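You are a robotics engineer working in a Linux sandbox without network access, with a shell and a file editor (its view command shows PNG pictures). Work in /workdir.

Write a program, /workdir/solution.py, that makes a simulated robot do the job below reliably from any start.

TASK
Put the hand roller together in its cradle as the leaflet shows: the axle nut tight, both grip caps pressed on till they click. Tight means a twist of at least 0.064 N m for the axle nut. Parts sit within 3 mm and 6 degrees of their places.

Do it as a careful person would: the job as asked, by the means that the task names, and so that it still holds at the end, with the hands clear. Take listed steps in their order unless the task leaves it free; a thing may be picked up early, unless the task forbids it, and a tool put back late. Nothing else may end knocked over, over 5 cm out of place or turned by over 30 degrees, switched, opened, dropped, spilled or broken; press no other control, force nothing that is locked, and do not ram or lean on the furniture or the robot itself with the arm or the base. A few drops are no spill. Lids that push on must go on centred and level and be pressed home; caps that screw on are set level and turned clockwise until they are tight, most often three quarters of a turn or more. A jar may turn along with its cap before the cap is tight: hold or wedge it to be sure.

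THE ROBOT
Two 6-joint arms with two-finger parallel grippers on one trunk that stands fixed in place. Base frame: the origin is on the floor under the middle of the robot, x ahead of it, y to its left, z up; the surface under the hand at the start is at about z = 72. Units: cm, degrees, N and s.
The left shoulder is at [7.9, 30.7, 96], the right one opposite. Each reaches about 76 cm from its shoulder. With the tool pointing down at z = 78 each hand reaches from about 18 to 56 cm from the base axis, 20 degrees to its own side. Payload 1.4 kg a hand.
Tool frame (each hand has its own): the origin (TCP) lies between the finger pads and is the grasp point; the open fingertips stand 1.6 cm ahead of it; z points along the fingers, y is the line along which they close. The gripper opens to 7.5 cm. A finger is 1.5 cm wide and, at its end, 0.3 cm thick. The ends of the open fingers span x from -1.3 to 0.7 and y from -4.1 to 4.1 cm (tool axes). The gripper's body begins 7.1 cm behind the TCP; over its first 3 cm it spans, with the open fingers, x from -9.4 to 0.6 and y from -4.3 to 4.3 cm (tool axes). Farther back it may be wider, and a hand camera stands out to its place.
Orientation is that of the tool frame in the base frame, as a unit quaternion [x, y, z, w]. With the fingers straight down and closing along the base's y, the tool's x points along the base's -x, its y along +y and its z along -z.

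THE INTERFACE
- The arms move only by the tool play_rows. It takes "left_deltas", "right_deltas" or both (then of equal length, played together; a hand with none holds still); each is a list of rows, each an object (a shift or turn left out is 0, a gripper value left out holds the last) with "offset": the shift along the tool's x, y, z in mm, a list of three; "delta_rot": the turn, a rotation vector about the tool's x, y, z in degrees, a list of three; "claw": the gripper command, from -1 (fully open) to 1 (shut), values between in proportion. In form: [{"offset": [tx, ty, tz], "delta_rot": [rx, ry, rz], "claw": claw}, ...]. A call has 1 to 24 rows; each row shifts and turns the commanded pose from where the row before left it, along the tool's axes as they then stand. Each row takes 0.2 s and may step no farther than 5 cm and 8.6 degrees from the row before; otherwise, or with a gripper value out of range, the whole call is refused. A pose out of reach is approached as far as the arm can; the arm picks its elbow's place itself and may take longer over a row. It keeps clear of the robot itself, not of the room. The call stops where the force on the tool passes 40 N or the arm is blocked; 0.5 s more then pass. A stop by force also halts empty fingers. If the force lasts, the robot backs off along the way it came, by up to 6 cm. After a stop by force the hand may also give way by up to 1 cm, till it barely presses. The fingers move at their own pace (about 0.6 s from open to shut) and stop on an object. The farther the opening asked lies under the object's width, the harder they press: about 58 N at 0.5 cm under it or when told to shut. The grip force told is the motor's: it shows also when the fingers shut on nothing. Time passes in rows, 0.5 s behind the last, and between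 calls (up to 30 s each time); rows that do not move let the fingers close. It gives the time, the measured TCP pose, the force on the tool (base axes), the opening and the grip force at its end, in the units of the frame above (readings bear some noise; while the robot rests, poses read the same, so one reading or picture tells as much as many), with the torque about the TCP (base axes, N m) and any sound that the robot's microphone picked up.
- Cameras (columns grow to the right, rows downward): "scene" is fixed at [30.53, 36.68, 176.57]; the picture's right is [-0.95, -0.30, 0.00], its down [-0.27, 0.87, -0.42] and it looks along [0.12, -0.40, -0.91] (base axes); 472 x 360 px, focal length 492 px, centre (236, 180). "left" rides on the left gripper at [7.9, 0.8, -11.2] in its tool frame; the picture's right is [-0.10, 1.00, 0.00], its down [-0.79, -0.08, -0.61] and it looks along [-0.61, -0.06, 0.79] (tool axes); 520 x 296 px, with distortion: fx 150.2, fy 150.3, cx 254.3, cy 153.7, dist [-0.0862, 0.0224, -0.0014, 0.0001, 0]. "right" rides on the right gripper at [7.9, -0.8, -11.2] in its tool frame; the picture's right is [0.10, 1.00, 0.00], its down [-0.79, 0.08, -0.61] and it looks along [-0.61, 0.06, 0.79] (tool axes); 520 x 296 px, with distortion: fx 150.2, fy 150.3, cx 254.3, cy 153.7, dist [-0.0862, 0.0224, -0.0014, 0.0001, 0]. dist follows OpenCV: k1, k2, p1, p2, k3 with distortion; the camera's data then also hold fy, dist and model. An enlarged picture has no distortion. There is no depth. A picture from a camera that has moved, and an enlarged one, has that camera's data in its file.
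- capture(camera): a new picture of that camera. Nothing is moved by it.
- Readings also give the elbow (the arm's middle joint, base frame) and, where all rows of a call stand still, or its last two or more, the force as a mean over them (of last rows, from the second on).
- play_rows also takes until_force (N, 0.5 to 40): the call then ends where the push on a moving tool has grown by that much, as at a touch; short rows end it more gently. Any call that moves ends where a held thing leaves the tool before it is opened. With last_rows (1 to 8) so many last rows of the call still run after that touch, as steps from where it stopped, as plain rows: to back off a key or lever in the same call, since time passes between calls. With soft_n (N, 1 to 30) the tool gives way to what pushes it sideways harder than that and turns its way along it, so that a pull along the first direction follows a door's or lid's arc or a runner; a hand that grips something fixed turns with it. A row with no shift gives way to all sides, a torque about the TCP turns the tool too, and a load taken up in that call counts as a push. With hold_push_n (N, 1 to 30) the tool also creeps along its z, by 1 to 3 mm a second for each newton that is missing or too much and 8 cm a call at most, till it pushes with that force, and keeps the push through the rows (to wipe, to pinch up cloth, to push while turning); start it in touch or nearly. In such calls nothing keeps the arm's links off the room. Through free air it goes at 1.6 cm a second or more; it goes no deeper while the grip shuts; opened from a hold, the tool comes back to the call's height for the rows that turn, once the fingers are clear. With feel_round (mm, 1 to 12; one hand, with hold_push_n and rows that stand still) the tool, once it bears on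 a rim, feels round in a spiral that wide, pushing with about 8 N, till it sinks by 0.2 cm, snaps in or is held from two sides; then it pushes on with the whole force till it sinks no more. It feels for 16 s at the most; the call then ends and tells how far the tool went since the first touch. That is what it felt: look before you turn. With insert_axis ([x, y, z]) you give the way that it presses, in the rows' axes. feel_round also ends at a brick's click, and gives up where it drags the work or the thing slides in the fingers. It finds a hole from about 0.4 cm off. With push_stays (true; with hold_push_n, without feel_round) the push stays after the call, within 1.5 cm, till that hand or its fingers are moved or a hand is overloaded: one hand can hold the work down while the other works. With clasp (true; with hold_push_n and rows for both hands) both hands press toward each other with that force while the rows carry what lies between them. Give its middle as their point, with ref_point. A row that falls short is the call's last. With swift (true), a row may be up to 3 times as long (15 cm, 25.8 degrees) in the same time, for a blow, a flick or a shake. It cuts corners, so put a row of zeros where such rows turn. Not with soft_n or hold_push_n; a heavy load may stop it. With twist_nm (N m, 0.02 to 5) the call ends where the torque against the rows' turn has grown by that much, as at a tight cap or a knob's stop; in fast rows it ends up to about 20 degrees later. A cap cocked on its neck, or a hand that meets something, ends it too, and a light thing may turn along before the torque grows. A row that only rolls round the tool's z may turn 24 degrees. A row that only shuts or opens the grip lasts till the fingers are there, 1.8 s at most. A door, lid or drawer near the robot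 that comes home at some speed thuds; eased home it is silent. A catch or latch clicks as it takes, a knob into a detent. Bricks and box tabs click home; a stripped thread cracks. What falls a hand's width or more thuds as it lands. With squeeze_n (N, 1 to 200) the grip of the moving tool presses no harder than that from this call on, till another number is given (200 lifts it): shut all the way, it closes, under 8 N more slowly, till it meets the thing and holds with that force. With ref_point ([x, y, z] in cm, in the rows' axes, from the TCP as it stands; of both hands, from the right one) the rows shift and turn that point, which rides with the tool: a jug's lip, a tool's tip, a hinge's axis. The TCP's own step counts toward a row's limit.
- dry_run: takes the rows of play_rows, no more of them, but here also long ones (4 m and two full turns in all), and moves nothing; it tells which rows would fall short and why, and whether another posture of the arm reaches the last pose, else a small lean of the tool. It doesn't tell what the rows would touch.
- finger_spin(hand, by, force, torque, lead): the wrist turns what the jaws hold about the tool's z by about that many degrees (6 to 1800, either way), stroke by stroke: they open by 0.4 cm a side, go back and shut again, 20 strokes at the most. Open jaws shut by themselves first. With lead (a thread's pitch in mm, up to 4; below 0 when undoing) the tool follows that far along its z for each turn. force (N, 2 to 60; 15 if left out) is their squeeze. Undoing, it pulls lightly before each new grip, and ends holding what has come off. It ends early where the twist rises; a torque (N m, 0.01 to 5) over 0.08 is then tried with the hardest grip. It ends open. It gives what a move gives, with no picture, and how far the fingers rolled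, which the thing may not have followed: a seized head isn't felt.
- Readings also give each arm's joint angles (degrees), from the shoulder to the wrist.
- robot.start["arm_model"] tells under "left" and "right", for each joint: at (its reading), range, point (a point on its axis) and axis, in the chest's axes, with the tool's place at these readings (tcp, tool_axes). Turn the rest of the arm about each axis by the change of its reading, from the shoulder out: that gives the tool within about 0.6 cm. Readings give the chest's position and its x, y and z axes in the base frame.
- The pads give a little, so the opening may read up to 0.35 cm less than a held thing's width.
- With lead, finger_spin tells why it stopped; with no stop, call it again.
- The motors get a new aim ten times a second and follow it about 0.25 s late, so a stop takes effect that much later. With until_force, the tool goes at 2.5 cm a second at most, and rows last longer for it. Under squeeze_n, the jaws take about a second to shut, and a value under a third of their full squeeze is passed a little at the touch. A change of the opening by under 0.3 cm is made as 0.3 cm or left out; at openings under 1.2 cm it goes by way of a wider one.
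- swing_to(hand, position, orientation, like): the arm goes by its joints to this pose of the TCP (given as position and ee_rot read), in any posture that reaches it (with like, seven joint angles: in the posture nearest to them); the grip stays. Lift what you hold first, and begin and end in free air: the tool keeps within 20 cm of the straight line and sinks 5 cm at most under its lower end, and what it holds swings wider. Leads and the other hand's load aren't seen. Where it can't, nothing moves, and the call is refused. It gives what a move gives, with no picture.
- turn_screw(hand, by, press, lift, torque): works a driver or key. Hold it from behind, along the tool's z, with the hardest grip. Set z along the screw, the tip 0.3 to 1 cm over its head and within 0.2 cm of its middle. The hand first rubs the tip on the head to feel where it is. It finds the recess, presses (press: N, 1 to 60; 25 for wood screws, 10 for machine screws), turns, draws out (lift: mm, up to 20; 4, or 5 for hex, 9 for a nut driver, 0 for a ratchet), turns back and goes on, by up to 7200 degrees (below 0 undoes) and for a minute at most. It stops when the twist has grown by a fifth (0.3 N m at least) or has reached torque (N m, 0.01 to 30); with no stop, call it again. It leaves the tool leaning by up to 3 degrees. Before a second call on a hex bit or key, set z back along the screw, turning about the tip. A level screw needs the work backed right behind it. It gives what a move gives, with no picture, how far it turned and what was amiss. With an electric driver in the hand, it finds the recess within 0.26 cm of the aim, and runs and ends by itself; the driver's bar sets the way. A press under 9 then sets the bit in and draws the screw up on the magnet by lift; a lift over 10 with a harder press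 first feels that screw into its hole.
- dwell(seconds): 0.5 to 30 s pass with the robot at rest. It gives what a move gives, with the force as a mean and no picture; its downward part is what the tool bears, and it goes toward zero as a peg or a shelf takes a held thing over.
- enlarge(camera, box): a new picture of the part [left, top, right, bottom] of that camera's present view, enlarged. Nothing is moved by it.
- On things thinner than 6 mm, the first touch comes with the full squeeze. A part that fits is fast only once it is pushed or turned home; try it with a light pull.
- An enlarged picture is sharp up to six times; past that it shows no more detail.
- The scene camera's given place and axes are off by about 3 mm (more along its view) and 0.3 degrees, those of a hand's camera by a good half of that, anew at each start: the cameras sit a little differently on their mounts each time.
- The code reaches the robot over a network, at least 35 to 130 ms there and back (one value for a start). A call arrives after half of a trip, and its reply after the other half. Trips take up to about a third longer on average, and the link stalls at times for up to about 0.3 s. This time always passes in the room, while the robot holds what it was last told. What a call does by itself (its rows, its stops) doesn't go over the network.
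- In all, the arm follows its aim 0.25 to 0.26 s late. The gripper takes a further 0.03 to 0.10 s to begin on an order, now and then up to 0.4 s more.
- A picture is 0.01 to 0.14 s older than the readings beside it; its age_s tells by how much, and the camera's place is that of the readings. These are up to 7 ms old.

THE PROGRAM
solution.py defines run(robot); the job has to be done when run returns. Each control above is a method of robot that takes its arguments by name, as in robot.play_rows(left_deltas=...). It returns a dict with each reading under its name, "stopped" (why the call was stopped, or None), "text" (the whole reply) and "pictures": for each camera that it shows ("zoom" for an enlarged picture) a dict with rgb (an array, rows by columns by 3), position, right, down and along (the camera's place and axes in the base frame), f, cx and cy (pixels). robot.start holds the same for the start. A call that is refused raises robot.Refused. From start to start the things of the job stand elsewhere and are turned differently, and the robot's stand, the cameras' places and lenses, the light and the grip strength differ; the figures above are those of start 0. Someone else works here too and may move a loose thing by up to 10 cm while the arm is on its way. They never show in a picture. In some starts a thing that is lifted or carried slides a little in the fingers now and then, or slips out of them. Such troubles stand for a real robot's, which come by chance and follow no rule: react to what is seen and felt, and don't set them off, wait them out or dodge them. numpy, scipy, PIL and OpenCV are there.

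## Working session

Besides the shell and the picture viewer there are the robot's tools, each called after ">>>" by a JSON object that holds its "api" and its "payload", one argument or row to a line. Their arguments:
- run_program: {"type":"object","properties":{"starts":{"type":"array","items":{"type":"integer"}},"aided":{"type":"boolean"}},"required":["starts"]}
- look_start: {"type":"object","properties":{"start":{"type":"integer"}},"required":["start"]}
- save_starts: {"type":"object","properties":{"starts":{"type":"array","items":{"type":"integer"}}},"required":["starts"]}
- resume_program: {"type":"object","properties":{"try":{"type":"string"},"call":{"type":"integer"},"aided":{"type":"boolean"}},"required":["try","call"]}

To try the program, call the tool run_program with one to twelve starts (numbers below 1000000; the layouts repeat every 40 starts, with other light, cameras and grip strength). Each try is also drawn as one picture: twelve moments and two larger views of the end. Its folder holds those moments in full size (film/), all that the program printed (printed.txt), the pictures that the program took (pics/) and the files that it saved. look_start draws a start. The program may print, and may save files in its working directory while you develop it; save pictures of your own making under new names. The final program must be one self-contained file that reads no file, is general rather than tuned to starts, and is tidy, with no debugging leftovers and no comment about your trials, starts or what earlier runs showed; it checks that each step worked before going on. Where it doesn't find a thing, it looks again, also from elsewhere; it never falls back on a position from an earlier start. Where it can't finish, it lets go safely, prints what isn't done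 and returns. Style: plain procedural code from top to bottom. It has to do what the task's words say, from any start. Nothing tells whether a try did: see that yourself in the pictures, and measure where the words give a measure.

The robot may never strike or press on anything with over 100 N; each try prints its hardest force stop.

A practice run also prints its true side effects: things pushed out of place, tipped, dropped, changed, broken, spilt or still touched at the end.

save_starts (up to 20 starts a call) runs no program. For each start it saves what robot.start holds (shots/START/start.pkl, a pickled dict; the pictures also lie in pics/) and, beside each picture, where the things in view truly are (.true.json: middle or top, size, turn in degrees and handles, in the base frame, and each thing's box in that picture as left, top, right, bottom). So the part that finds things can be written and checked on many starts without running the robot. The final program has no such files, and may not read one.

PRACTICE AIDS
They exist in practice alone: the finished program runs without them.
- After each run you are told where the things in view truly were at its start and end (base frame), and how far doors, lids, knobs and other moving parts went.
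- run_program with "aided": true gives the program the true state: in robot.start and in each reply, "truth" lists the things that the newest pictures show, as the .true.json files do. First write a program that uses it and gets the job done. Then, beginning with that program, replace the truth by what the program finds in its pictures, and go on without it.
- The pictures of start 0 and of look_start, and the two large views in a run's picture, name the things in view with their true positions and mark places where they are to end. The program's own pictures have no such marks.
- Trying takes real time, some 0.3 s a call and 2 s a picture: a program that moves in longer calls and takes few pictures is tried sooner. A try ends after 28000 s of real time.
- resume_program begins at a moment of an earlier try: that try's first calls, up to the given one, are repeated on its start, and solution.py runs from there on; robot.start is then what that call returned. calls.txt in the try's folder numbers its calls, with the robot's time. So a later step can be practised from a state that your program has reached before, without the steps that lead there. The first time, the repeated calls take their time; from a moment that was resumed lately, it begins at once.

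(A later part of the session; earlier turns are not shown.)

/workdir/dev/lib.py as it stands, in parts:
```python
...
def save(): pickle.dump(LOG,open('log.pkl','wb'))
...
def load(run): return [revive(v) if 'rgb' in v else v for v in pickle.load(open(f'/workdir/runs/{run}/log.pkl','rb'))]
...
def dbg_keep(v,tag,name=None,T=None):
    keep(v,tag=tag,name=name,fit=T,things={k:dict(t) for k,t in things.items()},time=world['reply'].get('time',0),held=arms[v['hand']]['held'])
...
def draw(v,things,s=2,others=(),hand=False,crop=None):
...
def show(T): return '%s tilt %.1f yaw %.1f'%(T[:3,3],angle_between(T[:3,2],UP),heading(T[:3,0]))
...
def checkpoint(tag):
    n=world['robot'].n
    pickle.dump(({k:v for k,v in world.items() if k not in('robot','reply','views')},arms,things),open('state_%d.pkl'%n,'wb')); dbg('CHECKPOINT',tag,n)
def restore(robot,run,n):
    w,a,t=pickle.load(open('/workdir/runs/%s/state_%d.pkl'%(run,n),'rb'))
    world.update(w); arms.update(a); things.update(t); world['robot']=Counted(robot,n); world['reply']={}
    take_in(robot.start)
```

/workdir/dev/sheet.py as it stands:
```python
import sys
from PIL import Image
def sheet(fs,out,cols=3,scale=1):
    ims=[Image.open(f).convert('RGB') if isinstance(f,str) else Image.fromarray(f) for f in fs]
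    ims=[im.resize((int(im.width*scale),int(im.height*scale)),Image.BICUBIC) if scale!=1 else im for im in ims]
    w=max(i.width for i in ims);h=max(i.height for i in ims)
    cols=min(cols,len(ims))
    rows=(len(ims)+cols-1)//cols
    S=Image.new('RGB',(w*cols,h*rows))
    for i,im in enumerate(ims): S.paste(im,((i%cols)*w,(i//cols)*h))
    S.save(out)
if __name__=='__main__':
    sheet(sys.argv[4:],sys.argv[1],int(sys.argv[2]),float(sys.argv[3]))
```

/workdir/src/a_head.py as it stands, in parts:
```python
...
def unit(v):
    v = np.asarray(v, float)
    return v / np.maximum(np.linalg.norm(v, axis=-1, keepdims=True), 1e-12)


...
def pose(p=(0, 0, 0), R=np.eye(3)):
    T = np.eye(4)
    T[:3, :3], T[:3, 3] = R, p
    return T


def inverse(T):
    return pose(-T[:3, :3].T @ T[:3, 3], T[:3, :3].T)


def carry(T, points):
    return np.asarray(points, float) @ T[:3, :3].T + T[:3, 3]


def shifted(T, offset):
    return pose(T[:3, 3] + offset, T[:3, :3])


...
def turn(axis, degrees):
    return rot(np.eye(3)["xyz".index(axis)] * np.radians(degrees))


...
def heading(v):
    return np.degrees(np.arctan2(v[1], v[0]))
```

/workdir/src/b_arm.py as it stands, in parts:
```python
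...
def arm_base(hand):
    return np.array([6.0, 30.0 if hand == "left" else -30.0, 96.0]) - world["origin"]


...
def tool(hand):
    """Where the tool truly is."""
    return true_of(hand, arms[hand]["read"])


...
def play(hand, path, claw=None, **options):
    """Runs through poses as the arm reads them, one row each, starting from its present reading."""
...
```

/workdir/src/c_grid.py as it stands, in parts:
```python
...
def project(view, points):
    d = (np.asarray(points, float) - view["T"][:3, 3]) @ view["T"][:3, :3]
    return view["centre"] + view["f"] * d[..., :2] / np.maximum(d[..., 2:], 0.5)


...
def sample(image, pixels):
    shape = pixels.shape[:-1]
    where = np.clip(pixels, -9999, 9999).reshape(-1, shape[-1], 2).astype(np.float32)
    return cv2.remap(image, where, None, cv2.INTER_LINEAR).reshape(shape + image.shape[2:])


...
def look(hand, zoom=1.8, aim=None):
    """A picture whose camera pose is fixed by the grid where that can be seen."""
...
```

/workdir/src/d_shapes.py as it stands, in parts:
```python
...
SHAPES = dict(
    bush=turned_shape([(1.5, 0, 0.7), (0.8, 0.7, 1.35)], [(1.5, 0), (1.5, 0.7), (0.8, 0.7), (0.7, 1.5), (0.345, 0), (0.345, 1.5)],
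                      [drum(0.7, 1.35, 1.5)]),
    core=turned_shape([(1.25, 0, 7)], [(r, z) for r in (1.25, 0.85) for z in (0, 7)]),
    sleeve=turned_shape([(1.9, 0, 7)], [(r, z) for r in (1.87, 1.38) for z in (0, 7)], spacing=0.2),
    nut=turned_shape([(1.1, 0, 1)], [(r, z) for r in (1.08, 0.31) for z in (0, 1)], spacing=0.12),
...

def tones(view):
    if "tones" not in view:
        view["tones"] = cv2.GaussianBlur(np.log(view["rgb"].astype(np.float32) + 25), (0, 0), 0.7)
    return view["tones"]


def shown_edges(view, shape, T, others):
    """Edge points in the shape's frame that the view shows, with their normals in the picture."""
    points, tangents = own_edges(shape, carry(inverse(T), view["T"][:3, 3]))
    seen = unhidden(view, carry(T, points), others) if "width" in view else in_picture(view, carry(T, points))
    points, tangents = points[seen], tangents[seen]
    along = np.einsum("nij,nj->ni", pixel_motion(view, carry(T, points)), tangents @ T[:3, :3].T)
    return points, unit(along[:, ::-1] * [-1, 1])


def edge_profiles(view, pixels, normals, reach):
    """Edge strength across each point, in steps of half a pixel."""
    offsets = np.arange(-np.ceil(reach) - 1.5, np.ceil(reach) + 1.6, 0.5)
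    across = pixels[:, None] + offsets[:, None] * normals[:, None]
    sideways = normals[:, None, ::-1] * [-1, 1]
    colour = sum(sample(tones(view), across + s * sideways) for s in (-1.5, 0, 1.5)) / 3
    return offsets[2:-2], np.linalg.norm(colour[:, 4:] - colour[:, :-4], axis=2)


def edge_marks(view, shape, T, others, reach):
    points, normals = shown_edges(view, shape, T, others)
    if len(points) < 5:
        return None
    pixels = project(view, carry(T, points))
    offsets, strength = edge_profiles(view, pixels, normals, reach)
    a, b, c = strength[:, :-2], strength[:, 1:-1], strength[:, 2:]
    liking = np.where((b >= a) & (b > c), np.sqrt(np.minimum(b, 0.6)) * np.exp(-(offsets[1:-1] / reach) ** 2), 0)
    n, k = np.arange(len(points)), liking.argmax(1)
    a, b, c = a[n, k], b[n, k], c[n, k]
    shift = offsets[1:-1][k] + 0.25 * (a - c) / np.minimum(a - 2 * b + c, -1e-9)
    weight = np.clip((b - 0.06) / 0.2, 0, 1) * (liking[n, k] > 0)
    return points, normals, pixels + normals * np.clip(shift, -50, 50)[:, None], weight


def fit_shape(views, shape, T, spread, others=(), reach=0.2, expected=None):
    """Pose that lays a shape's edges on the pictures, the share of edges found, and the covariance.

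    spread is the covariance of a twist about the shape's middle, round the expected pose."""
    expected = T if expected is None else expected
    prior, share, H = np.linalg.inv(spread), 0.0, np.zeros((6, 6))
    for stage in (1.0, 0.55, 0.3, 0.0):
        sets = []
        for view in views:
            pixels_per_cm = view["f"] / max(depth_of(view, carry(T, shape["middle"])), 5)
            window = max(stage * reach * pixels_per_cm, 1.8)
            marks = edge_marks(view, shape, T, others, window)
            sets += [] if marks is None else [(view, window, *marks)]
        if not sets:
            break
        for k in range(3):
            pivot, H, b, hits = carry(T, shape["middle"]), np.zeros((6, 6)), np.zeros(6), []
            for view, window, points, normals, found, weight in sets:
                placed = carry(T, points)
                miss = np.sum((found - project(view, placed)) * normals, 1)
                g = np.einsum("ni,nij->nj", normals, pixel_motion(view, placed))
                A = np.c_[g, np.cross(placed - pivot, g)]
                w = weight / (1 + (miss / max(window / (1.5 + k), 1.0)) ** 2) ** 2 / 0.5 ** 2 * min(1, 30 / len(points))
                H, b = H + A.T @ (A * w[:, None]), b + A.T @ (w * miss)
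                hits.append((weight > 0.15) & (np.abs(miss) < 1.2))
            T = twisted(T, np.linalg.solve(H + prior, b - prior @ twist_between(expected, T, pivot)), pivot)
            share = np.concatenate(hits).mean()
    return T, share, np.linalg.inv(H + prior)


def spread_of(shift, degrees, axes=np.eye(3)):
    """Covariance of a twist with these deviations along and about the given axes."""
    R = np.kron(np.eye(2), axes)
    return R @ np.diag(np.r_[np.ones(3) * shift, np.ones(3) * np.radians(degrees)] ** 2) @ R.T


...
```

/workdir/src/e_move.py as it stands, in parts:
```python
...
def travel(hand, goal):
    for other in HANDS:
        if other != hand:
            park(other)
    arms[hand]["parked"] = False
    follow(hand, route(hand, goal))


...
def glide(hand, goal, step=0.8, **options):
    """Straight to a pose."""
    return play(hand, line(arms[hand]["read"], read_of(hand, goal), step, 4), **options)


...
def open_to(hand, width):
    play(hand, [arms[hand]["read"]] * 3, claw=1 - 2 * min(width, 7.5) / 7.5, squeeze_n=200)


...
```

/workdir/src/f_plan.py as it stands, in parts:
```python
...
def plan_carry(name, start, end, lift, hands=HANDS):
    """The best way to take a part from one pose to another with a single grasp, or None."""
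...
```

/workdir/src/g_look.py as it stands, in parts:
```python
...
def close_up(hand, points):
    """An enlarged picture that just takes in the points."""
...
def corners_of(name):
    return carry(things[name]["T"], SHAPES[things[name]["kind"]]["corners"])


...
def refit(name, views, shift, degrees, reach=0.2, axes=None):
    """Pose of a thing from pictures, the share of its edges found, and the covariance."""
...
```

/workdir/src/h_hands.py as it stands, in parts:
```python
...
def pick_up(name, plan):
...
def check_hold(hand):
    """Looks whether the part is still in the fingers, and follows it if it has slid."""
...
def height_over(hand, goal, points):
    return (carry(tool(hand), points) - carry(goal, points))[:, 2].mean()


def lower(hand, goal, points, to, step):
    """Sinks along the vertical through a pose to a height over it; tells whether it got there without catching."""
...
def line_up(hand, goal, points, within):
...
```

View /workdir/pics/a.png

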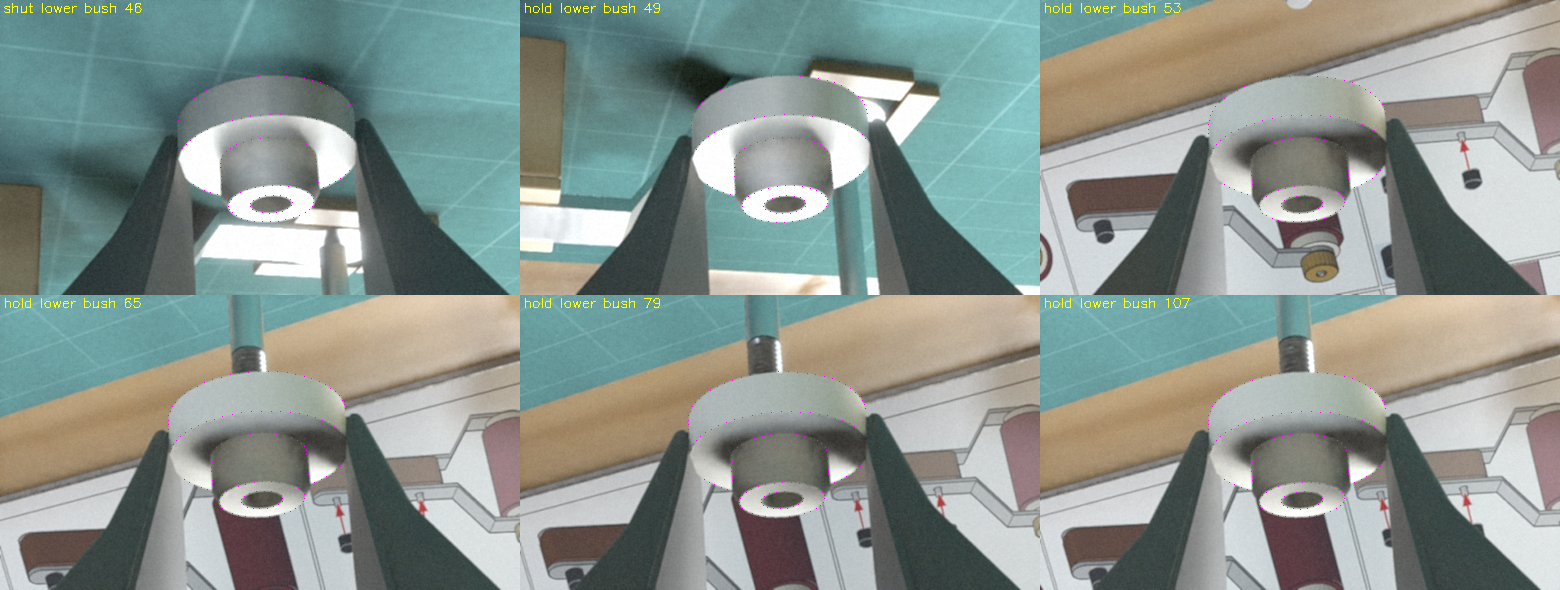

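```bash
cd /workdir/dev; cat > t_bias.py <<'EOF'
import lib
from lib import *
V=[v for r in ('012_start1','013_start1','014_start0') for v in load(r) if v['tag'] in('hover','shut') and v['name']!='sleeve' or v['tag']=='hover']
V=[v for v in V if v.get('name')]
modes={'log':lambda x:np.log(x+25),'lin':lambda x:x/110,'g2.2':lambda x:(x/255)**2.2*2.5}
for v in V:
    k=v['things'][v['name']]['kind']; out=[]
    for m,f in modes.items():
        v['tones']=cv2.GaussianBlur(f(v['rgb'].astype(np.float32)),(0,0),0.7)
        T,share,cov=fit_shape([v],SHAPES[k],v['fit'],spread_of(0.3,1.),(),0.15)
        z=carry(T,SHAPES[k]['middle'])[2]-{'bush':.75,'core':3.5,'sleeve':3.5,'grip':1.1,'arm':1.7}[k]
        out.append('%s z%.2f sh%.2f'%(m,z*10,share))
    print(v['tag'],v['name'],' | '.join(out))
EOF
python3 t_bias.py
```

```text
hover lower bush log z0.70 sh0.90 | lin z0.42 sh0.88 | g2.2 z0.08 sh0.82
shut lower bush log z0.29 sh0.85 | lin z0.18 sh0.84 | g2.2 z0.03 sh0.62
hover core log z0.30 sh0.97 | lin z0.32 sh0.98 | g2.2 z0.27 sh0.92
shut core log z0.00 sh0.92 | lin z0.10 sh0.89 | g2.2 z0.17 sh0.54
hover lower bush log z0.66 sh0.89 | lin z0.39 sh0.90 | g2.2 z0.04 sh0.83
shut lower bush log z0.41 sh0.94 | lin z0.27 sh0.92 | g2.2 z0.07 sh0.80
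hover core log z0.30 sh0.97 | lin z0.29 sh0.97 | g2.2 z0.19 sh0.97
shut core log z-0.10 sh0.91 | lin z-0.01 sh0.89 | g2.2 z0.05 sh0.57
hover sleeve log z-0.09 sh0.82 | lin z-0.10 sh0.83 | g2.2 z-0.04 sh0.78
hover upper bush log z0.48 sh0.97 | lin z0.24 sh0.98 | g2.2 z-0.09 sh0.93
shut upper bush log z0.26 sh0.99 | lin z0.19 sh0.99 | g2.2 z0.10 sh0.98
hover grip log z0.06 sh0.94 | lin z-0.02 sh0.94 | g2.2 z-0.16 sh0.69
shut grip log z0.03 sh0.91 | lin z-0.01 sh0.92 | g2.2 z-0.07 sh0.76
hover arm log z0.79 sh0.93 | lin z0.88 sh0.94 | g2.2 z1.06 sh0.76
shut arm log z0.74 sh0.84 | lin z0.77 sh0.82 | g2.2 z0.76 sh0.48
hover lower bush log z0.45 sh0.89 | lin z0.21 sh0.88 | g2.2 z-0.04 sh0.76
shut lower bush log z0.52 sh0.89 | lin z0.42 sh0.91 | g2.2 z0.28 sh0.87
```

```bash
cd /workdir; python3 - <<'EOF'
p='src/d_shapes.py'; s=open(p).read()
a=s.index('def tones'); b=s.index('def shown_edges')
s=s[:a]+'''def light_of(view):
    """The picture in units of light, in which a blurred edge stays in its place."""
    if "light" not in view:
        view["light"] = cv2.GaussianBlur((view["rgb"].astype(np.float32) / 255) ** 2.2, (0, 0), 0.7)
    return view["light"]


'''+s[b:]
a=s.index('def edge_profiles'); b=s.index('def fit_shape')
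s=s[:a]+'''def edge_profiles(view, pixels, normals, reach):
    """The step in light and the contrast across each point, every half pixel."""
    offsets = np.arange(-np.ceil(reach) - 1.5, np.ceil(reach) + 1.6, 0.5)
    across = pixels[:, None] + offsets[:, None] * normals[:, None]
    sideways = normals[:, None, ::-1] * [-1, 1]
    light = sum(sample(light_of(view), across + s * sideways) for s in (-1.5, 0, 1.5)) / 3
    return offsets[2:-2], *[np.linalg.norm(c[:, 4:] - c[:, :-4], axis=2) for c in (light, np.log(light ** 0.45 + 0.1))]


def edge_marks(view, shape, T, others, reach):
    points, normals = shown_edges(view, shape, T, others)
    if len(points) < 5:
        return None
    pixels = project(view, carry(T, points))
    offsets, step, contrast = edge_profiles(view, pixels, normals, reach)
    a, b, c, contrast = step[:, :-2], step[:, 1:-1], step[:, 2:], contrast[:, 1:-1]
    liking = np.where((b >= a) & (b > c), np.sqrt(np.minimum(contrast, 0.6)) * np.exp(-(offsets[1:-1] / reach) ** 2), 0)
    n, k = np.arange(len(points)), liking.argmax(1)
    a, b, c = a[n, k], b[n, k], c[n, k]
    shift = offsets[1:-1][k] + 0.25 * (a - c) / np.minimum(a - 2 * b + c, -1e-9)
    weight = np.clip((contrast[n, k] - 0.06) / 0.2, 0, 1) * (liking[n, k] > 0)
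    return points, normals, pixels + normals * np.clip(shift, -50, 50)[:, None], weight


'''+s[b:]
open(p,'w').write(s)
EOF
cd dev; sed -i "s/^modes=.*/modes={'new':0}/; /v\['tones'\]/d" t_bias.py; python3 t_bias.py; cat > t2.py <<'EOF'
from lib import *
L=load('014_start0')
V=[v for v in L if v['tag']=='two']
for sel in (V,V[:4],V[4:],V[::4]):
    T,sh,cov=fit_shape(sel,SHAPES['frame'],V[0]['fit'],spread_of(0.1,0.5),(),0.2); print(sh,show(T),carry(T,[0,0,10.2]),carry(T,[14.6,0,6.8]))
F=fit_shape(V,SHAPES['frame'],V[0]['fit'],spread_of(0.1,0.5),(),0.2)[0]
ims=[draw(v,[('frame',F)],s=1) for v in V]
for v in [v for v in L if v['tag']=='hold'][2:6]:
    ims.append(draw(v,[('frame',F),('bush',v['fit'])],s=1))
sheet(ims,'/workdir/pics/a.png',4)
for v in [v for v in L if v['tag']=='hold']:
    T,sh,cov=fit_shape([v],SHAPES['bush'],v['fit'],spread_of(0.1,2),(),0.2)
    G,s2,c2=fit_shape([v],SHAPES['frame'],F,spread_of(0.15,0.01),[('bush',T)],0.3)
    print(v['time'],'bush in tool',(inverse(v['tool'])@T)[:3,3]*10,'%.2f'%sh,'frame seen off',(G-F)[:3,3]*10,'%.2f'%s2,'bush-tip',(T[:3,3]-carry(G,[0,0,10.2]))*10)
EOF
python3 t2.py
```

```text
hover lower bush new z0.08 sh0.85
shut lower bush new z0.05 sh0.84
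hover core new z0.24 sh0.97
shut core new z0.44 sh0.96
hover lower bush new z0.06 sh0.86
shut lower bush new z0.06 sh0.93
hover core new z0.19 sh0.97
shut core new z0.29 sh0.94
hover sleeve new z-0.25 sh0.78
hover upper bush new z-0.08 sh0.95
shut upper bush new z0.10 sh0.99
hover grip new z-0.16 sh0.95
shut grip new z-0.09 sh0.96
hover arm new z1.09 sh0.94
shut arm new z0.78 sh0.85
hover lower bush new z-0.04 sh0.84
shut lower bush new z0.28 sh0.87
0.7417635658914729 [ 5.54  5.96 -0.02] tilt 0.4 yaw -90.1 [ 5.48  5.99 10.18] [ 5.48 -8.62  6.82]
0.8011764705882353 [ 5.52  5.97 -0.01] tilt 0.3 yaw -90.0 [ 5.47  5.98 10.19] [ 5.49 -8.62  6.81]
0.7537067545304778 [ 5.54  5.95 -0.01] tilt 0.5 yaw -90.1 [ 5.46  6.01 10.19] [ 5.47 -8.61  6.87]
0.811623246492986 [5.51 5.98 0.  ] tilt 0.2 yaw -90.0 [ 5.48  5.99 10.2 ] [ 5.5  -8.62  6.82]
48.9 bush in tool [ 5.08 -0.06 16.6 ] 0.90 frame seen off [0.21 0.29 0.77] 0.72 bush-tip [-44.3  -29.76 -69.81]
52.9 bush in tool [ 5.13 -0.02 16.62] 0.81 frame seen off [0. 0. 0.] 0.00 bush-tip [ 1.14 -2.5  23.62]
64.7 bush in tool [ 5.11 -0.02 16.6 ] 0.88 frame seen off [ 0.2  -0.14  0.  ] 1.00 bush-tip [-0.39  1.18 -0.63]
79.0 bush in tool [ 5.14 -0.   16.55] 0.89 frame seen off [ 0.07 -0.54  0.  ] 1.00 bush-tip [-0.36  1.88  1.57]
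107.2 bush in tool [ 5.13 -0.01 16.55] 0.86 frame seen off [-0.84 -0.14 -0.  ] 0.94 bush-tip [ 0.74 -0.92  0.58]
128.8 bush in tool [ 5.09 -0.02 16.55] 0.89 frame seen off [ 0.43 -0.81 -0.1 ] 1.00 bush-tip [  0.75   0.18 -13.78]
138.9 bush in tool [ 5.15  0.02 16.43] 0.89 frame seen off [ 0.79 -0.9   0.01] 0.90 bush-tip [ 0.52  0.46 -8.11]
147.8 bush in tool [ 5.14  0.02 16.43] 0.88 frame seen off [ 0.43 -0.5   0.  ] 1.00 bush-tip [  0.26   0.83 -14.28]
164.3 bush in tool [ 5.14  0.02 16.44] 0.90 frame seen off [ 0.06 -1.41 -0.07] 1.00 bush-tip [ -0.64   0.8  -13.95]
175.5 bush in tool [ 5.11  0.03 16.47] 0.87 frame seen off [ 0.81 -0.67  0.01] 1.00 bush-tip [ -0.15   1.04 -13.36]
182.8 bush in tool [ 5.16  0.03 16.24] 0.89 frame seen off [ 0.55 -0.21  0.  ] 0.88 bush-tip [ -0.13   0.87 -13.32]
197.8 bush in tool [ 5.14  0.03 16.2 ] 0.90 frame seen off [ 0.35 -0.79  0.  ] 1.00 bush-tip [ -0.77   0.43 -12.69]
210.4 bush in tool [ 5.14  0.04 16.19] 0.88 frame seen off [ 1.2  -0.62  0.01] 1.00 bush-tip [  1.1   -0.09 -13.82]
224.0 bush in tool [ 5.12  0.03 16.13] 0.88 frame seen off [ 0.79 -0.61  0.01] 1.00 bush-tip [ -1.08   1.41 -14.38]
```

View /workdir/pics/a.png

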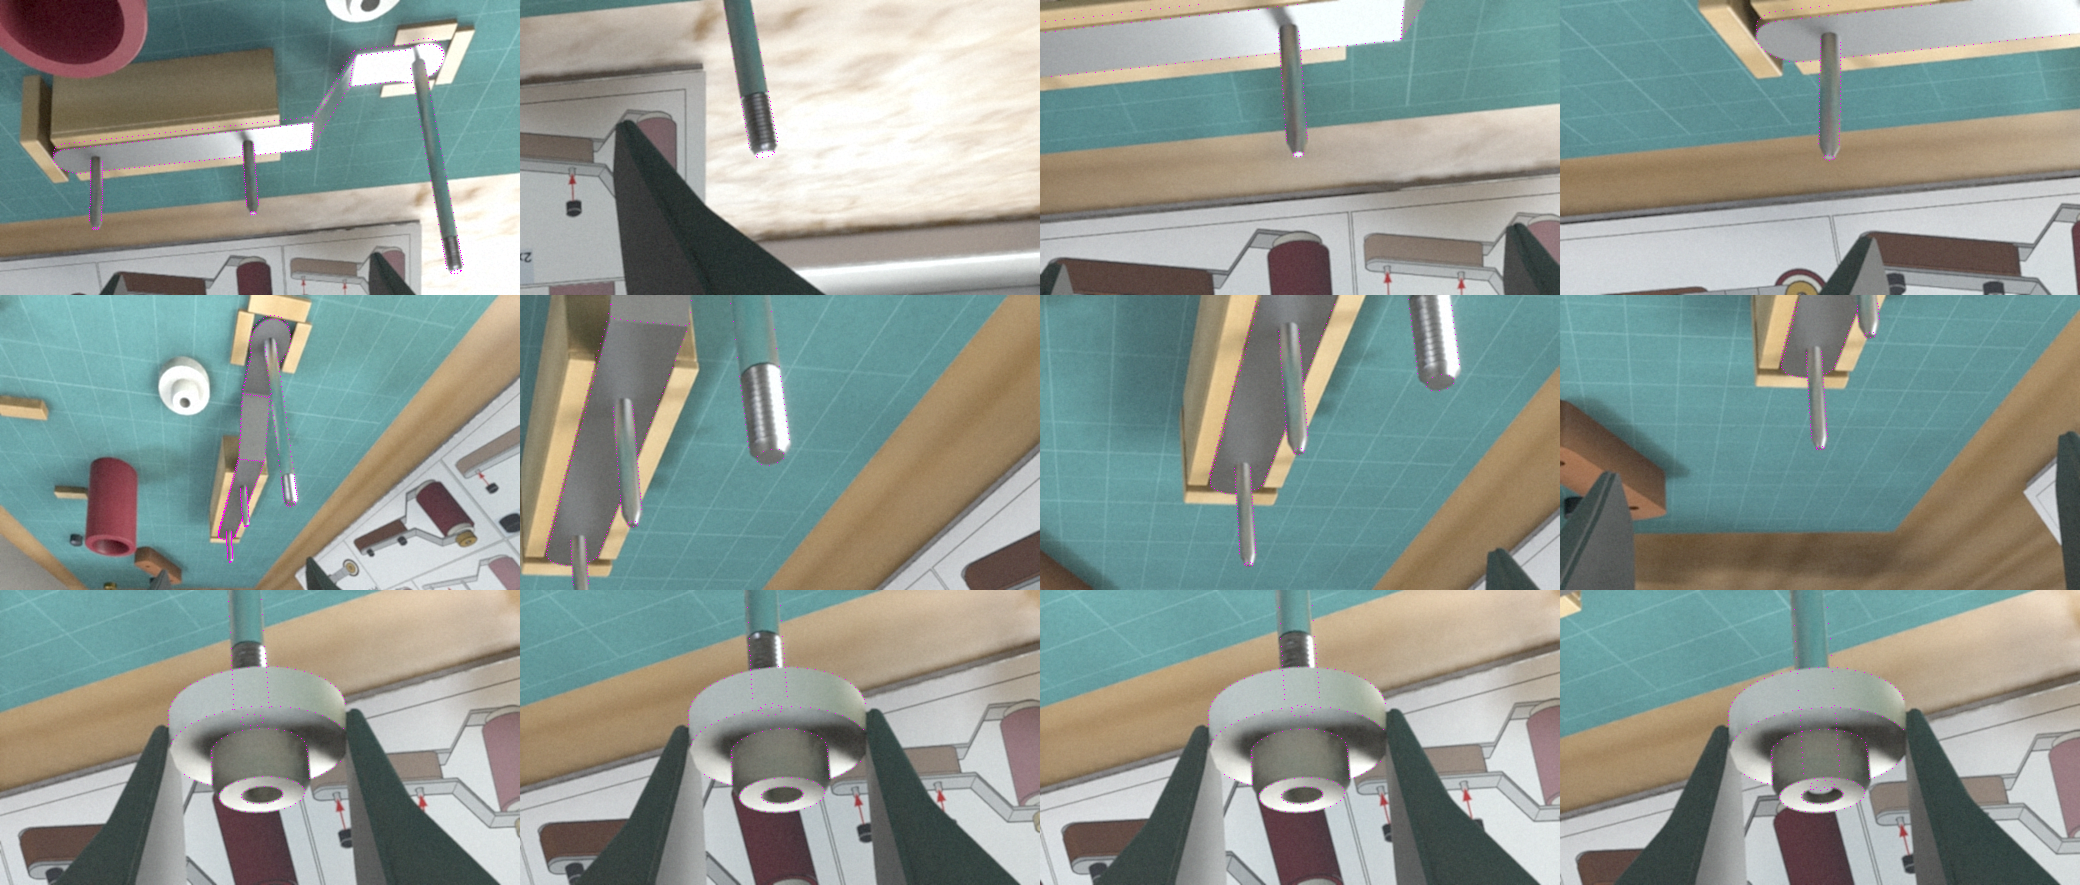

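```bash
cd /workdir; cp solution.py dev/main1.py; cat > solution.py <<'EOF'
import sys; sys.path.insert(0,'/workdir/dev')
from main1 import *
def feel(hand,push,wide,rows=2):
    axis=tool(hand)[:3,:3].T@-UP
    r=play(hand,[arms[hand]['read']]*rows,hold_push_n=push,feel_round=wide,insert_axis=axis.tolist())
    return r
def main(robot):
    restore(robot,'014_start0',23)
    n='lower bush'; stop=2.4; SQUEEZE['bush']=35
    p=plan_carry(n,things[n]['T'],shifted(things['frame']['T']@SEAT[n],stop*UP),GATES[n][0][0]+1.6-stop)
    pick_up(n,p); hand=p['hand']; arm=arms[hand]
    seat=shifted(p['end'],-stop*UP); holes=np.zeros((1,3))
    travel(hand, shifted(seat @ inverse(arm["hold"]), 11.5 * UP)); look(hand,1.6); check_hold(hand)
    goal,points=seat@inverse(arm['hold']),carry(arm['hold'],holes)
    lower(hand,goal,points,10.3,0.6); line_up(hand,shifted(goal,10.2*UP),points,0.06)
    checkpoint('gate')
    for k in range(3):
        r=feel(hand,4,3)
        print(r['text'][:420] if k==0 else r['text'][:200])
        dbg('after',height_over(hand,goal,points),(carry(tool(hand), points) - carry(goal, points))[:, :2].ravel() * 10,arm['force'])
        look(hand,1.6); check_hold(hand)
        dbg_keep(close_up(hand,np.r_[corners_of(n),corners_of('frame')[::9]]),'wide')
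        if height_over(hand,goal,points)<5: break
def run(robot):
    try: main(robot)
    except Exception: traceback.print_exc(file=sys.stdout)
    save(); print('\n'*40)
EOF
```

```text
(no output)
```

>>> {"api": "resume_program", "payload": {
  "try": "014_start0",
  "call": 23,
  "aided": true
}}

```text
start 0: the program ran to its end; ended at 80 s after 41 calls; force stops 0; side effects: br bush0 is still touched; picture: runs/015_start0/film.png
truly, at the start (base frame, cm): nylon bush middle [53.5, 6.0, 73.3], turned 41.0 degrees; roller core middle [40.7, 21.5, 76.1], turned 45.0 degrees; rubber sleeve middle [47.7, -2.5, 76.1], turned 124.0 degrees; nylon bush middle [56.0, 27.0, 73.3], turned 90.0 degrees; wooden grip middle [50.3, -21.5, 73.7], turned -63.0 degrees; side arm middle [38.5, 9.7, 74.3], turned -117.0 degrees; axle nut middle [40.7, -32.5, 73.1], turned 5.0 degrees; grip cap middle [40.9, -14.3, 73.2], turned 121.0 degrees; grip cap middle [48.6, -29.5, 73.2], turned -132.0 degrees; project board middle [52.5, 3.0, 74.3], turned -90.0 degrees; roller frame middle [58.0, 1.3, 77.7], turned -90.0 degrees
truly, at the end (base frame, cm): nylon bush middle [59.1, 8.7, 83.5], turned 1.0 degrees; roller core middle [40.7, 21.5, 76.1], turned 45.0 degrees; rubber sleeve middle [47.7, -2.5, 76.1], turned 124.0 degrees; nylon bush middle [56.0, 27.0, 73.3], turned 90.0 degrees; wooden grip middle [50.3, -21.5, 73.7], turned -63.0 degrees; side arm middle [38.6, 9.7, 74.3], turned -117.0 degrees; axle nut middle [40.7, -32.5, 73.1], turned 5.0 degrees; grip cap middle [40.9, -14.3, 73.2], turned 121.0 degrees; grip cap middle [48.6, -29.5, 73.2], turned -132.0 degrees; roller frame middle [58.1, 1.3, 77.7], turned -90.0 degrees; project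 board middle [52.5, 3.0, 74.3], turned -90.0 degrees; hand roller leaflet middle [84.8, -7.2, 85.3], turned -90.0 degrees
   33 hover lower bush 0.84 [ 0.13 -0.09  0.3   0.01 -0.05 -0.  ]
   39 at grasp [ 0.32  0.44 -0.77  0.   -0.01 -0.01] [10.2 -8.1 -2.5]
   42 shut 2.89 33.60 [-2.1  1.7 -0.3]
   42 in fingers 0.81 [-0.17  1.83  0.34  0.03 -0.    0.  ] [ 0.47 -0.01  1.73]
   44 hold 1 0.85 [ 0.37  0.02 -0.6 ] [-0.06  0.27  0.04] 2.89
   48 hold 7 0.76 [ 0.11  0.01 -0.15] [-0.06  0.1   0.03] 2.89
   50    low 12.14 lag 0.21 [ 0.05 -2.9 ] [-13.8   4.6  -1.5]
   50    low 11.62 lag 0.30 [ 0.81 -1.2 ] [0.2 0.1 1.1]
   51    low 10.68 lag 0.00 [-0.24 -0.38] [-3.7  0.4  0.6]
   52    low 10.54 lag 0.24 [ 0.82 -0.58] [-0.1 -0.9  0.8]
   53    low 10.42 lag 0.36 [ 0.73 -0.5 ] [ 5.7 -1.9  2.1]
   54    low 10.23 lag 0.28 [-0.37 -0.14] [ 6.2 -3.1  1.3]
   61 lined up [0.05 0.12]
   61 CHECKPOINT gate 61
time: 80.0
left_position: [58.65, 9.23, 84.14]
left_ee_rot: [0.171, 0.92, -0.071, 0.346]
left_contact_force: [4.9, -3.1, 7.6]
left_mean force: [1.64, -0.52, 6.55]
left_torque: [0.08, 0.02, 0.04]
left_grip_width: 2.89
left_grip_force: 34.3
left_joint angles: [21.3, 45.1, 0.0, 81.0, 12.7, 89.6, 0.5]
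left_elbow: [25.29, 22.5, 114.59]
right_position: [29.26, -40.83, 96.8]
right_ee_rot: [0.158, 0.987, 0.001, 0.009]
right_
   80 after 9.67 [ 9.29 -2.88] [ 4.9 -3.1  7.6]
   80 hold 7 0.31 [ 1.58  0.13 -0.61] [  0.27 -10.83  -0.15] 2.89
Traceback (most recent call last):
  File "solution.py", line 25, in run
    try: main(robot)
         ~~~~^^^^^^^
  File "solution.py", line 21, in main
    look(hand,1.6); check_hold(hand)
                    ~~~~~~~~~~^^^^^^
  File "/workdir/src/h_hands.py", line 63, in check_hold
    raise Trouble("the %s has shifted too far in the fingers" % name)
lib.Trouble: the lower bush has shifted too far in the fingers
```

```bash
cd /workdir; cat > solution.py <<'EOF'
import sys; sys.path.insert(0,'/workdir/dev')
from main1 import *
def wiggle(hand,radial,side,down,shift=np.zeros(3)):
    T=arms[hand]['read']; out=unit((T[:3,3]-arm_base(hand))*[1,1,0]); across=np.cross(UP,out)
    path=[]
    for k in range(1,25):
        fade=min(1,(24-k)/5)
        path.append(shifted(T,fade*(radial*np.sin(k*np.pi/2)*out+side*np.sin(k*2*np.pi/11)*across)-down*min(k/18,1)*UP+shift*min(k/3,1)))
    return play(hand,path)
def main(robot):
    restore(robot,'015_start0',61)
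    hand='left'; arm=arms[hand]; n=arm['held']
    seat=shifted(things['frame']['T']@SEAT[n],0*UP); T=tool(hand)@arm['hold']
    seat=pose(seat[:3,3],seat[:3,:3]@turn('z',heading(T[:3,0])-heading(seat[:3,0])))
    goal,points=seat@inverse(arm['hold']),carry(arm['hold'],np.zeros((1,3)))
    def rep(tag): dbg(tag,height_over(hand,goal,points),(carry(tool(hand), points) - carry(goal, points))[:, :2].ravel() * 10,arm['force'])
    glide(hand,shifted(tool(hand),1.5*UP)); rep('up')
    out=unit((arm['read'][:3,3]-arm_base(hand))*[1,1,0]); across=np.cross(UP,out)
    for d,nm in ((out,'rad'),(across,'tan')):
        for s in (.15,.15,-.15,-.15,-.15,-.15,.15,.15,.15,.15,-.15,-.15):
            play(hand,[shifted(arm['read'],s*d)]); print(nm,s,'%.2f %.2f %.2f |'%tuple(10*(carry(tool(hand), points) - carry(goal, points))[0]@np.c_[out,across,UP]),end=' ')
        print()
    for k in range(4): wiggle(hand,.3,.18,0); rep('free wiggle')
    for k in range(3):
        miss=(carry(goal, points)-carry(tool(hand), points))[0]*[1,1,0]
        wiggle(hand,.3,.18,0.2,miss); rep('corrected wiggle')
    look(hand,1.6)
    for k in range(9):
        miss=(carry(goal, points)-carry(tool(hand), points))[0]*[1,1,0]
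        h=height_over(hand,goal,points)
        wiggle(hand,.3,.18,0.4,0.5*miss); rep('sink')
        if h<7.8 or arm['force'][2]>7: break
    look(hand,1.6); check_hold(hand)
def run(robot):
    try: main(robot)
    except Exception: traceback.print_exc(file=sys.stdout)
    save(); print('\n'*40)
EOF
```

```text
(no output)
```

>>> {"api": "resume_program", "payload": {
  "try": "015_start0",
  "call": 61
}}

```text
start 0: the program ran to its end; ended at 168 s after 44 calls; force stops 0; side effects: br bush0 is still touched; picture: runs/016_start0/film.png
truly, at the start (base frame, cm): nylon bush middle [53.5, 6.0, 73.3], turned 41.0 degrees; roller core middle [40.7, 21.5, 76.1], turned 45.0 degrees; rubber sleeve middle [47.7, -2.5, 76.1], turned 124.0 degrees; nylon bush middle [56.0, 27.0, 73.3], turned 90.0 degrees; wooden grip middle [50.3, -21.5, 73.7], turned -63.0 degrees; side arm middle [38.5, 9.7, 74.3], turned -117.0 degrees; axle nut middle [40.7, -32.5, 73.1], turned 5.0 degrees; grip cap middle [40.9, -14.3, 73.2], turned 121.0 degrees; grip cap middle [48.6, -29.5, 73.2], turned -132.0 degrees; project board middle [52.5, 3.0, 74.3], turned -90.0 degrees; roller frame middle [58.0, 1.3, 77.7], turned -90.0 degrees
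truly, at the end (base frame, cm): nylon bush middle [58.3, 9.0, 82.2], turned 0.0 degrees; roller core middle [40.7, 21.5, 76.1], turned 45.0 degrees; rubber sleeve middle [47.7, -2.5, 76.1], turned 124.0 degrees; nylon bush middle [56.0, 27.0, 73.3], turned 90.0 degrees; wooden grip middle [50.3, -21.5, 73.7], turned -63.0 degrees; side arm middle [38.6, 9.7, 74.3], turned -117.0 degrees; axle nut middle [40.7, -32.5, 73.1], turned 5.0 degrees; grip cap middle [40.9, -14.3, 73.2], turned 121.0 degrees; grip cap middle [48.6, -29.5, 73.2], turned -132.0 degrees; roller frame middle [58.1, 1.3, 77.7], turned -90.0 degrees; project board middle [52.5, 3.0, 74.3], turned -90.0 degrees; hand roller leaflet middle [84.8, -7.2, 85.3], turned -90.0 degrees
   62 up 11.45 [-0.12 -0.01] [ 0.1 -0.1 -0.6]
rad 0.15 1.27 -0.05 116.50 | rad 0.15 2.44 0.12 119.19 | rad -0.15 3.04 -0.07 120.60 | rad -0.15 1.56 -0.11 119.90 | rad -0.15 -2.22 -0.15 117.72 | rad -0.15 -3.33 0.36 117.84 | rad 0.15 -3.35 -0.06 117.93 | rad 0.15 -0.98 -0.23 120.55 | rad 0.15 1.80 0.06 123.44 | rad 0.15 3.80 -0.06 124.43 | rad -0.15 3.85 0.06 124.74 | rad -0.15 1.32 -0.16 121.84 | 
tan 0.15 1.24 0.42 121.52 | tan 0.15 1.22 1.31 121.02 | tan -0.15 1.06 1.02 120.93 | tan -0.15 1.01 1.05 121.03 | tan -0.15 1.10 0.39 120.83 | tan -0.15 0.45 -0.18 119.73 | tan 0.15 0.09 -0.15 118.91 | tan 0.15 0.20 -0.13 119.21 | tan 0.15 0.26 0.12 119.41 | tan 0.15 0.29 0.57 119.41 | tan -0.15 0.29 0.57 119.41 | tan -0.15 0.10 0.47 119.11 | 
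   87 free wiggle 12.09 [0.59 0.79] [ 0.7 -0.5 -0.9]
   92 free wiggle 12.02 [1.68 0.5 ] [-3.6  2.5 -0.3]
   97 free wiggle 11.97 [0.56 0.81] [-0.3  0.7 -0.7]
  103 free wiggle 12.28 [1.84 0.61] [1.6 0.  0.4]
  108 corrected wiggle 11.66 [-0.93  1.44] [-8.   2.1 -1.8]
  114 corrected wiggle 11.41 [-0.34  1.07] [-1.3  0.5 -1.2]
  119 corrected wiggle 11.63 [ 2.27 -0.26] [-0.8 -0.6 -0.3]
  124 sink 11.48 [ 2.68 -0.74] [ 1.2 -0.4 -0.1]
  130 sink 10.73 [-0.28  0.39] [ 1.8  0.  -0.7]
  135 sink 10.47 [0.07 0.33] [ 1.3 -1.1  0.6]
  141 sink 9.82 [-0.33  0.22] [-2.1 -0.3  1.3]
  146 sink 9.83 [0.4 0.1] [ 0.1 -1.   0.5]
  152 sink 8.85 [-1.71  0.65] [ 8.6 -2.7 -2. ]
  157 sink 8.58 [-0.08  0.52] [-1.6 -0.4 -0.8]
  162 sink 8.48 [0.52 0.32] [-1.  -0.1 -0.2]
  168 sink 8.45 [ 2.31 -0.33] [-0.6  0.2  1.3]
  168 hold 1 0.89 [-0.3   0.04 -0.61] [ 0.09  1.46 -0.05] 2.89
```

```bash
cd /workdir; tail -2 runs/016_start0/calls.txt; cat > solution.py <<'EOF'
import sys; sys.path.insert(0,'/workdir/dev')
from main1 import *
def rattle(hand,wide):
    T=arms[hand]['read']
    return play(hand,[shifted(T,wide*s*T[:3,1]) for s in [.5,1,1,.5,0,-.5,-1,-1,-.5,0]*2])
def main(robot):
    restore(robot,'015_start0',61)
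    hand='left'; arm=arms[hand]; n=arm['held']
    things[n]['T']=tool(hand)@arm['hold']; C=corners_of(n)
    def see(tag):
        look(hand,1.6); v=close_up(hand,C); T,share,_=refit(n,[v],0.1,3,0.3); dbg(tag,share,show(T),world['reply'].get('sound'),arm['width']); dbg_keep(v,'x',n,T); return share
    see('before')
    open_to(hand,3.4); print(world['reply'].keys())
    for k in range(4):
        if see('open')<0.4: break
        r=rattle(hand,0.55); print(r['text'][-200:])
def run(robot):
    try: main(robot)
    except Exception: traceback.print_exc(file=sys.stdout)
    save(); print('\n'*40)
EOF
```

```text
104 167.8 s enlarge
105 167.9 s enlarge
```

>>> {"api": "resume_program", "payload": {
  "try": "016_start0",
  "call": 105
}}

```text
start 0: the program ran to its end; ended at 170 s after 5 calls; force stops 0; side effects: none; picture: runs/017_start0/film.png
truly, at the start (base frame, cm): nylon bush middle [53.5, 6.0, 73.3], turned 41.0 degrees; roller core middle [40.7, 21.5, 76.1], turned 45.0 degrees; rubber sleeve middle [47.7, -2.5, 76.1], turned 124.0 degrees; nylon bush middle [56.0, 27.0, 73.3], turned 90.0 degrees; wooden grip middle [50.3, -21.5, 73.7], turned -63.0 degrees; side arm middle [38.5, 9.7, 74.3], turned -117.0 degrees; axle nut middle [40.7, -32.5, 73.1], turned 5.0 degrees; grip cap middle [40.9, -14.3, 73.2], turned 121.0 degrees; grip cap middle [48.6, -29.5, 73.2], turned -132.0 degrees; project board middle [52.5, 3.0, 74.3], turned -90.0 degrees; roller frame middle [58.0, 1.3, 77.7], turned -90.0 degrees
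truly, at the end (base frame, cm): nylon bush middle [58.0, 9.0, 73.6], turned -20.0 degrees; roller core middle [40.7, 21.5, 76.1], turned 45.0 degrees; rubber sleeve middle [47.7, -2.5, 76.1], turned 124.0 degrees; nylon bush middle [56.0, 27.0, 73.3], turned 90.0 degrees; wooden grip middle [50.3, -21.5, 73.7], turned -63.0 degrees; side arm middle [38.6, 9.7, 74.3], turned -117.0 degrees; axle nut middle [40.7, -32.5, 73.1], turned 5.0 degrees; grip cap middle [40.9, -14.3, 73.2], turned 121.0 degrees; grip cap middle [48.6, -29.5, 73.2], turned -132.0 degrees; roller frame middle [58.0, 1.3, 77.7], turned -90.0 degrees; project board middle [52.5, 3.0, 74.3], turned -90.0 degrees; hand roller leaflet middle [84.8, -7.2, 85.3], turned -90.0 degrees
  168 before 0.89 [5.74 5.94 8.82] tilt 0.5 yaw -20.1 None 2.89
dict_keys(['stopped', 'text', 'time', 'left_position', 'left_ee_rot', 'left_contact_force', 'left_torque', 'left_grip_width', 'left_grip_force', 'left_joint angles', 'left_elbow', 'right_position', 'right_ee_rot', 'right_contact_force', 'right_torque', 'right_grip_width', 'right_grip_force', 'right_joint angles', 'right_elbow', 'chest position', 'chest axes', '5.83 times; it has an f, cx and cy of its own', 'pictures', 'arm_model', '1.47 times; it has an f, cx and cy of its own', '5.91 times; it has an f, cx and cy of its own', 'left_mean force', 'right_mean force', "left joints allow a turn about the tool's z of"])
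  170 open 0.13 [5.72 6.06 8.69] tilt 1.4 yaw -20.0 None 3.38
```

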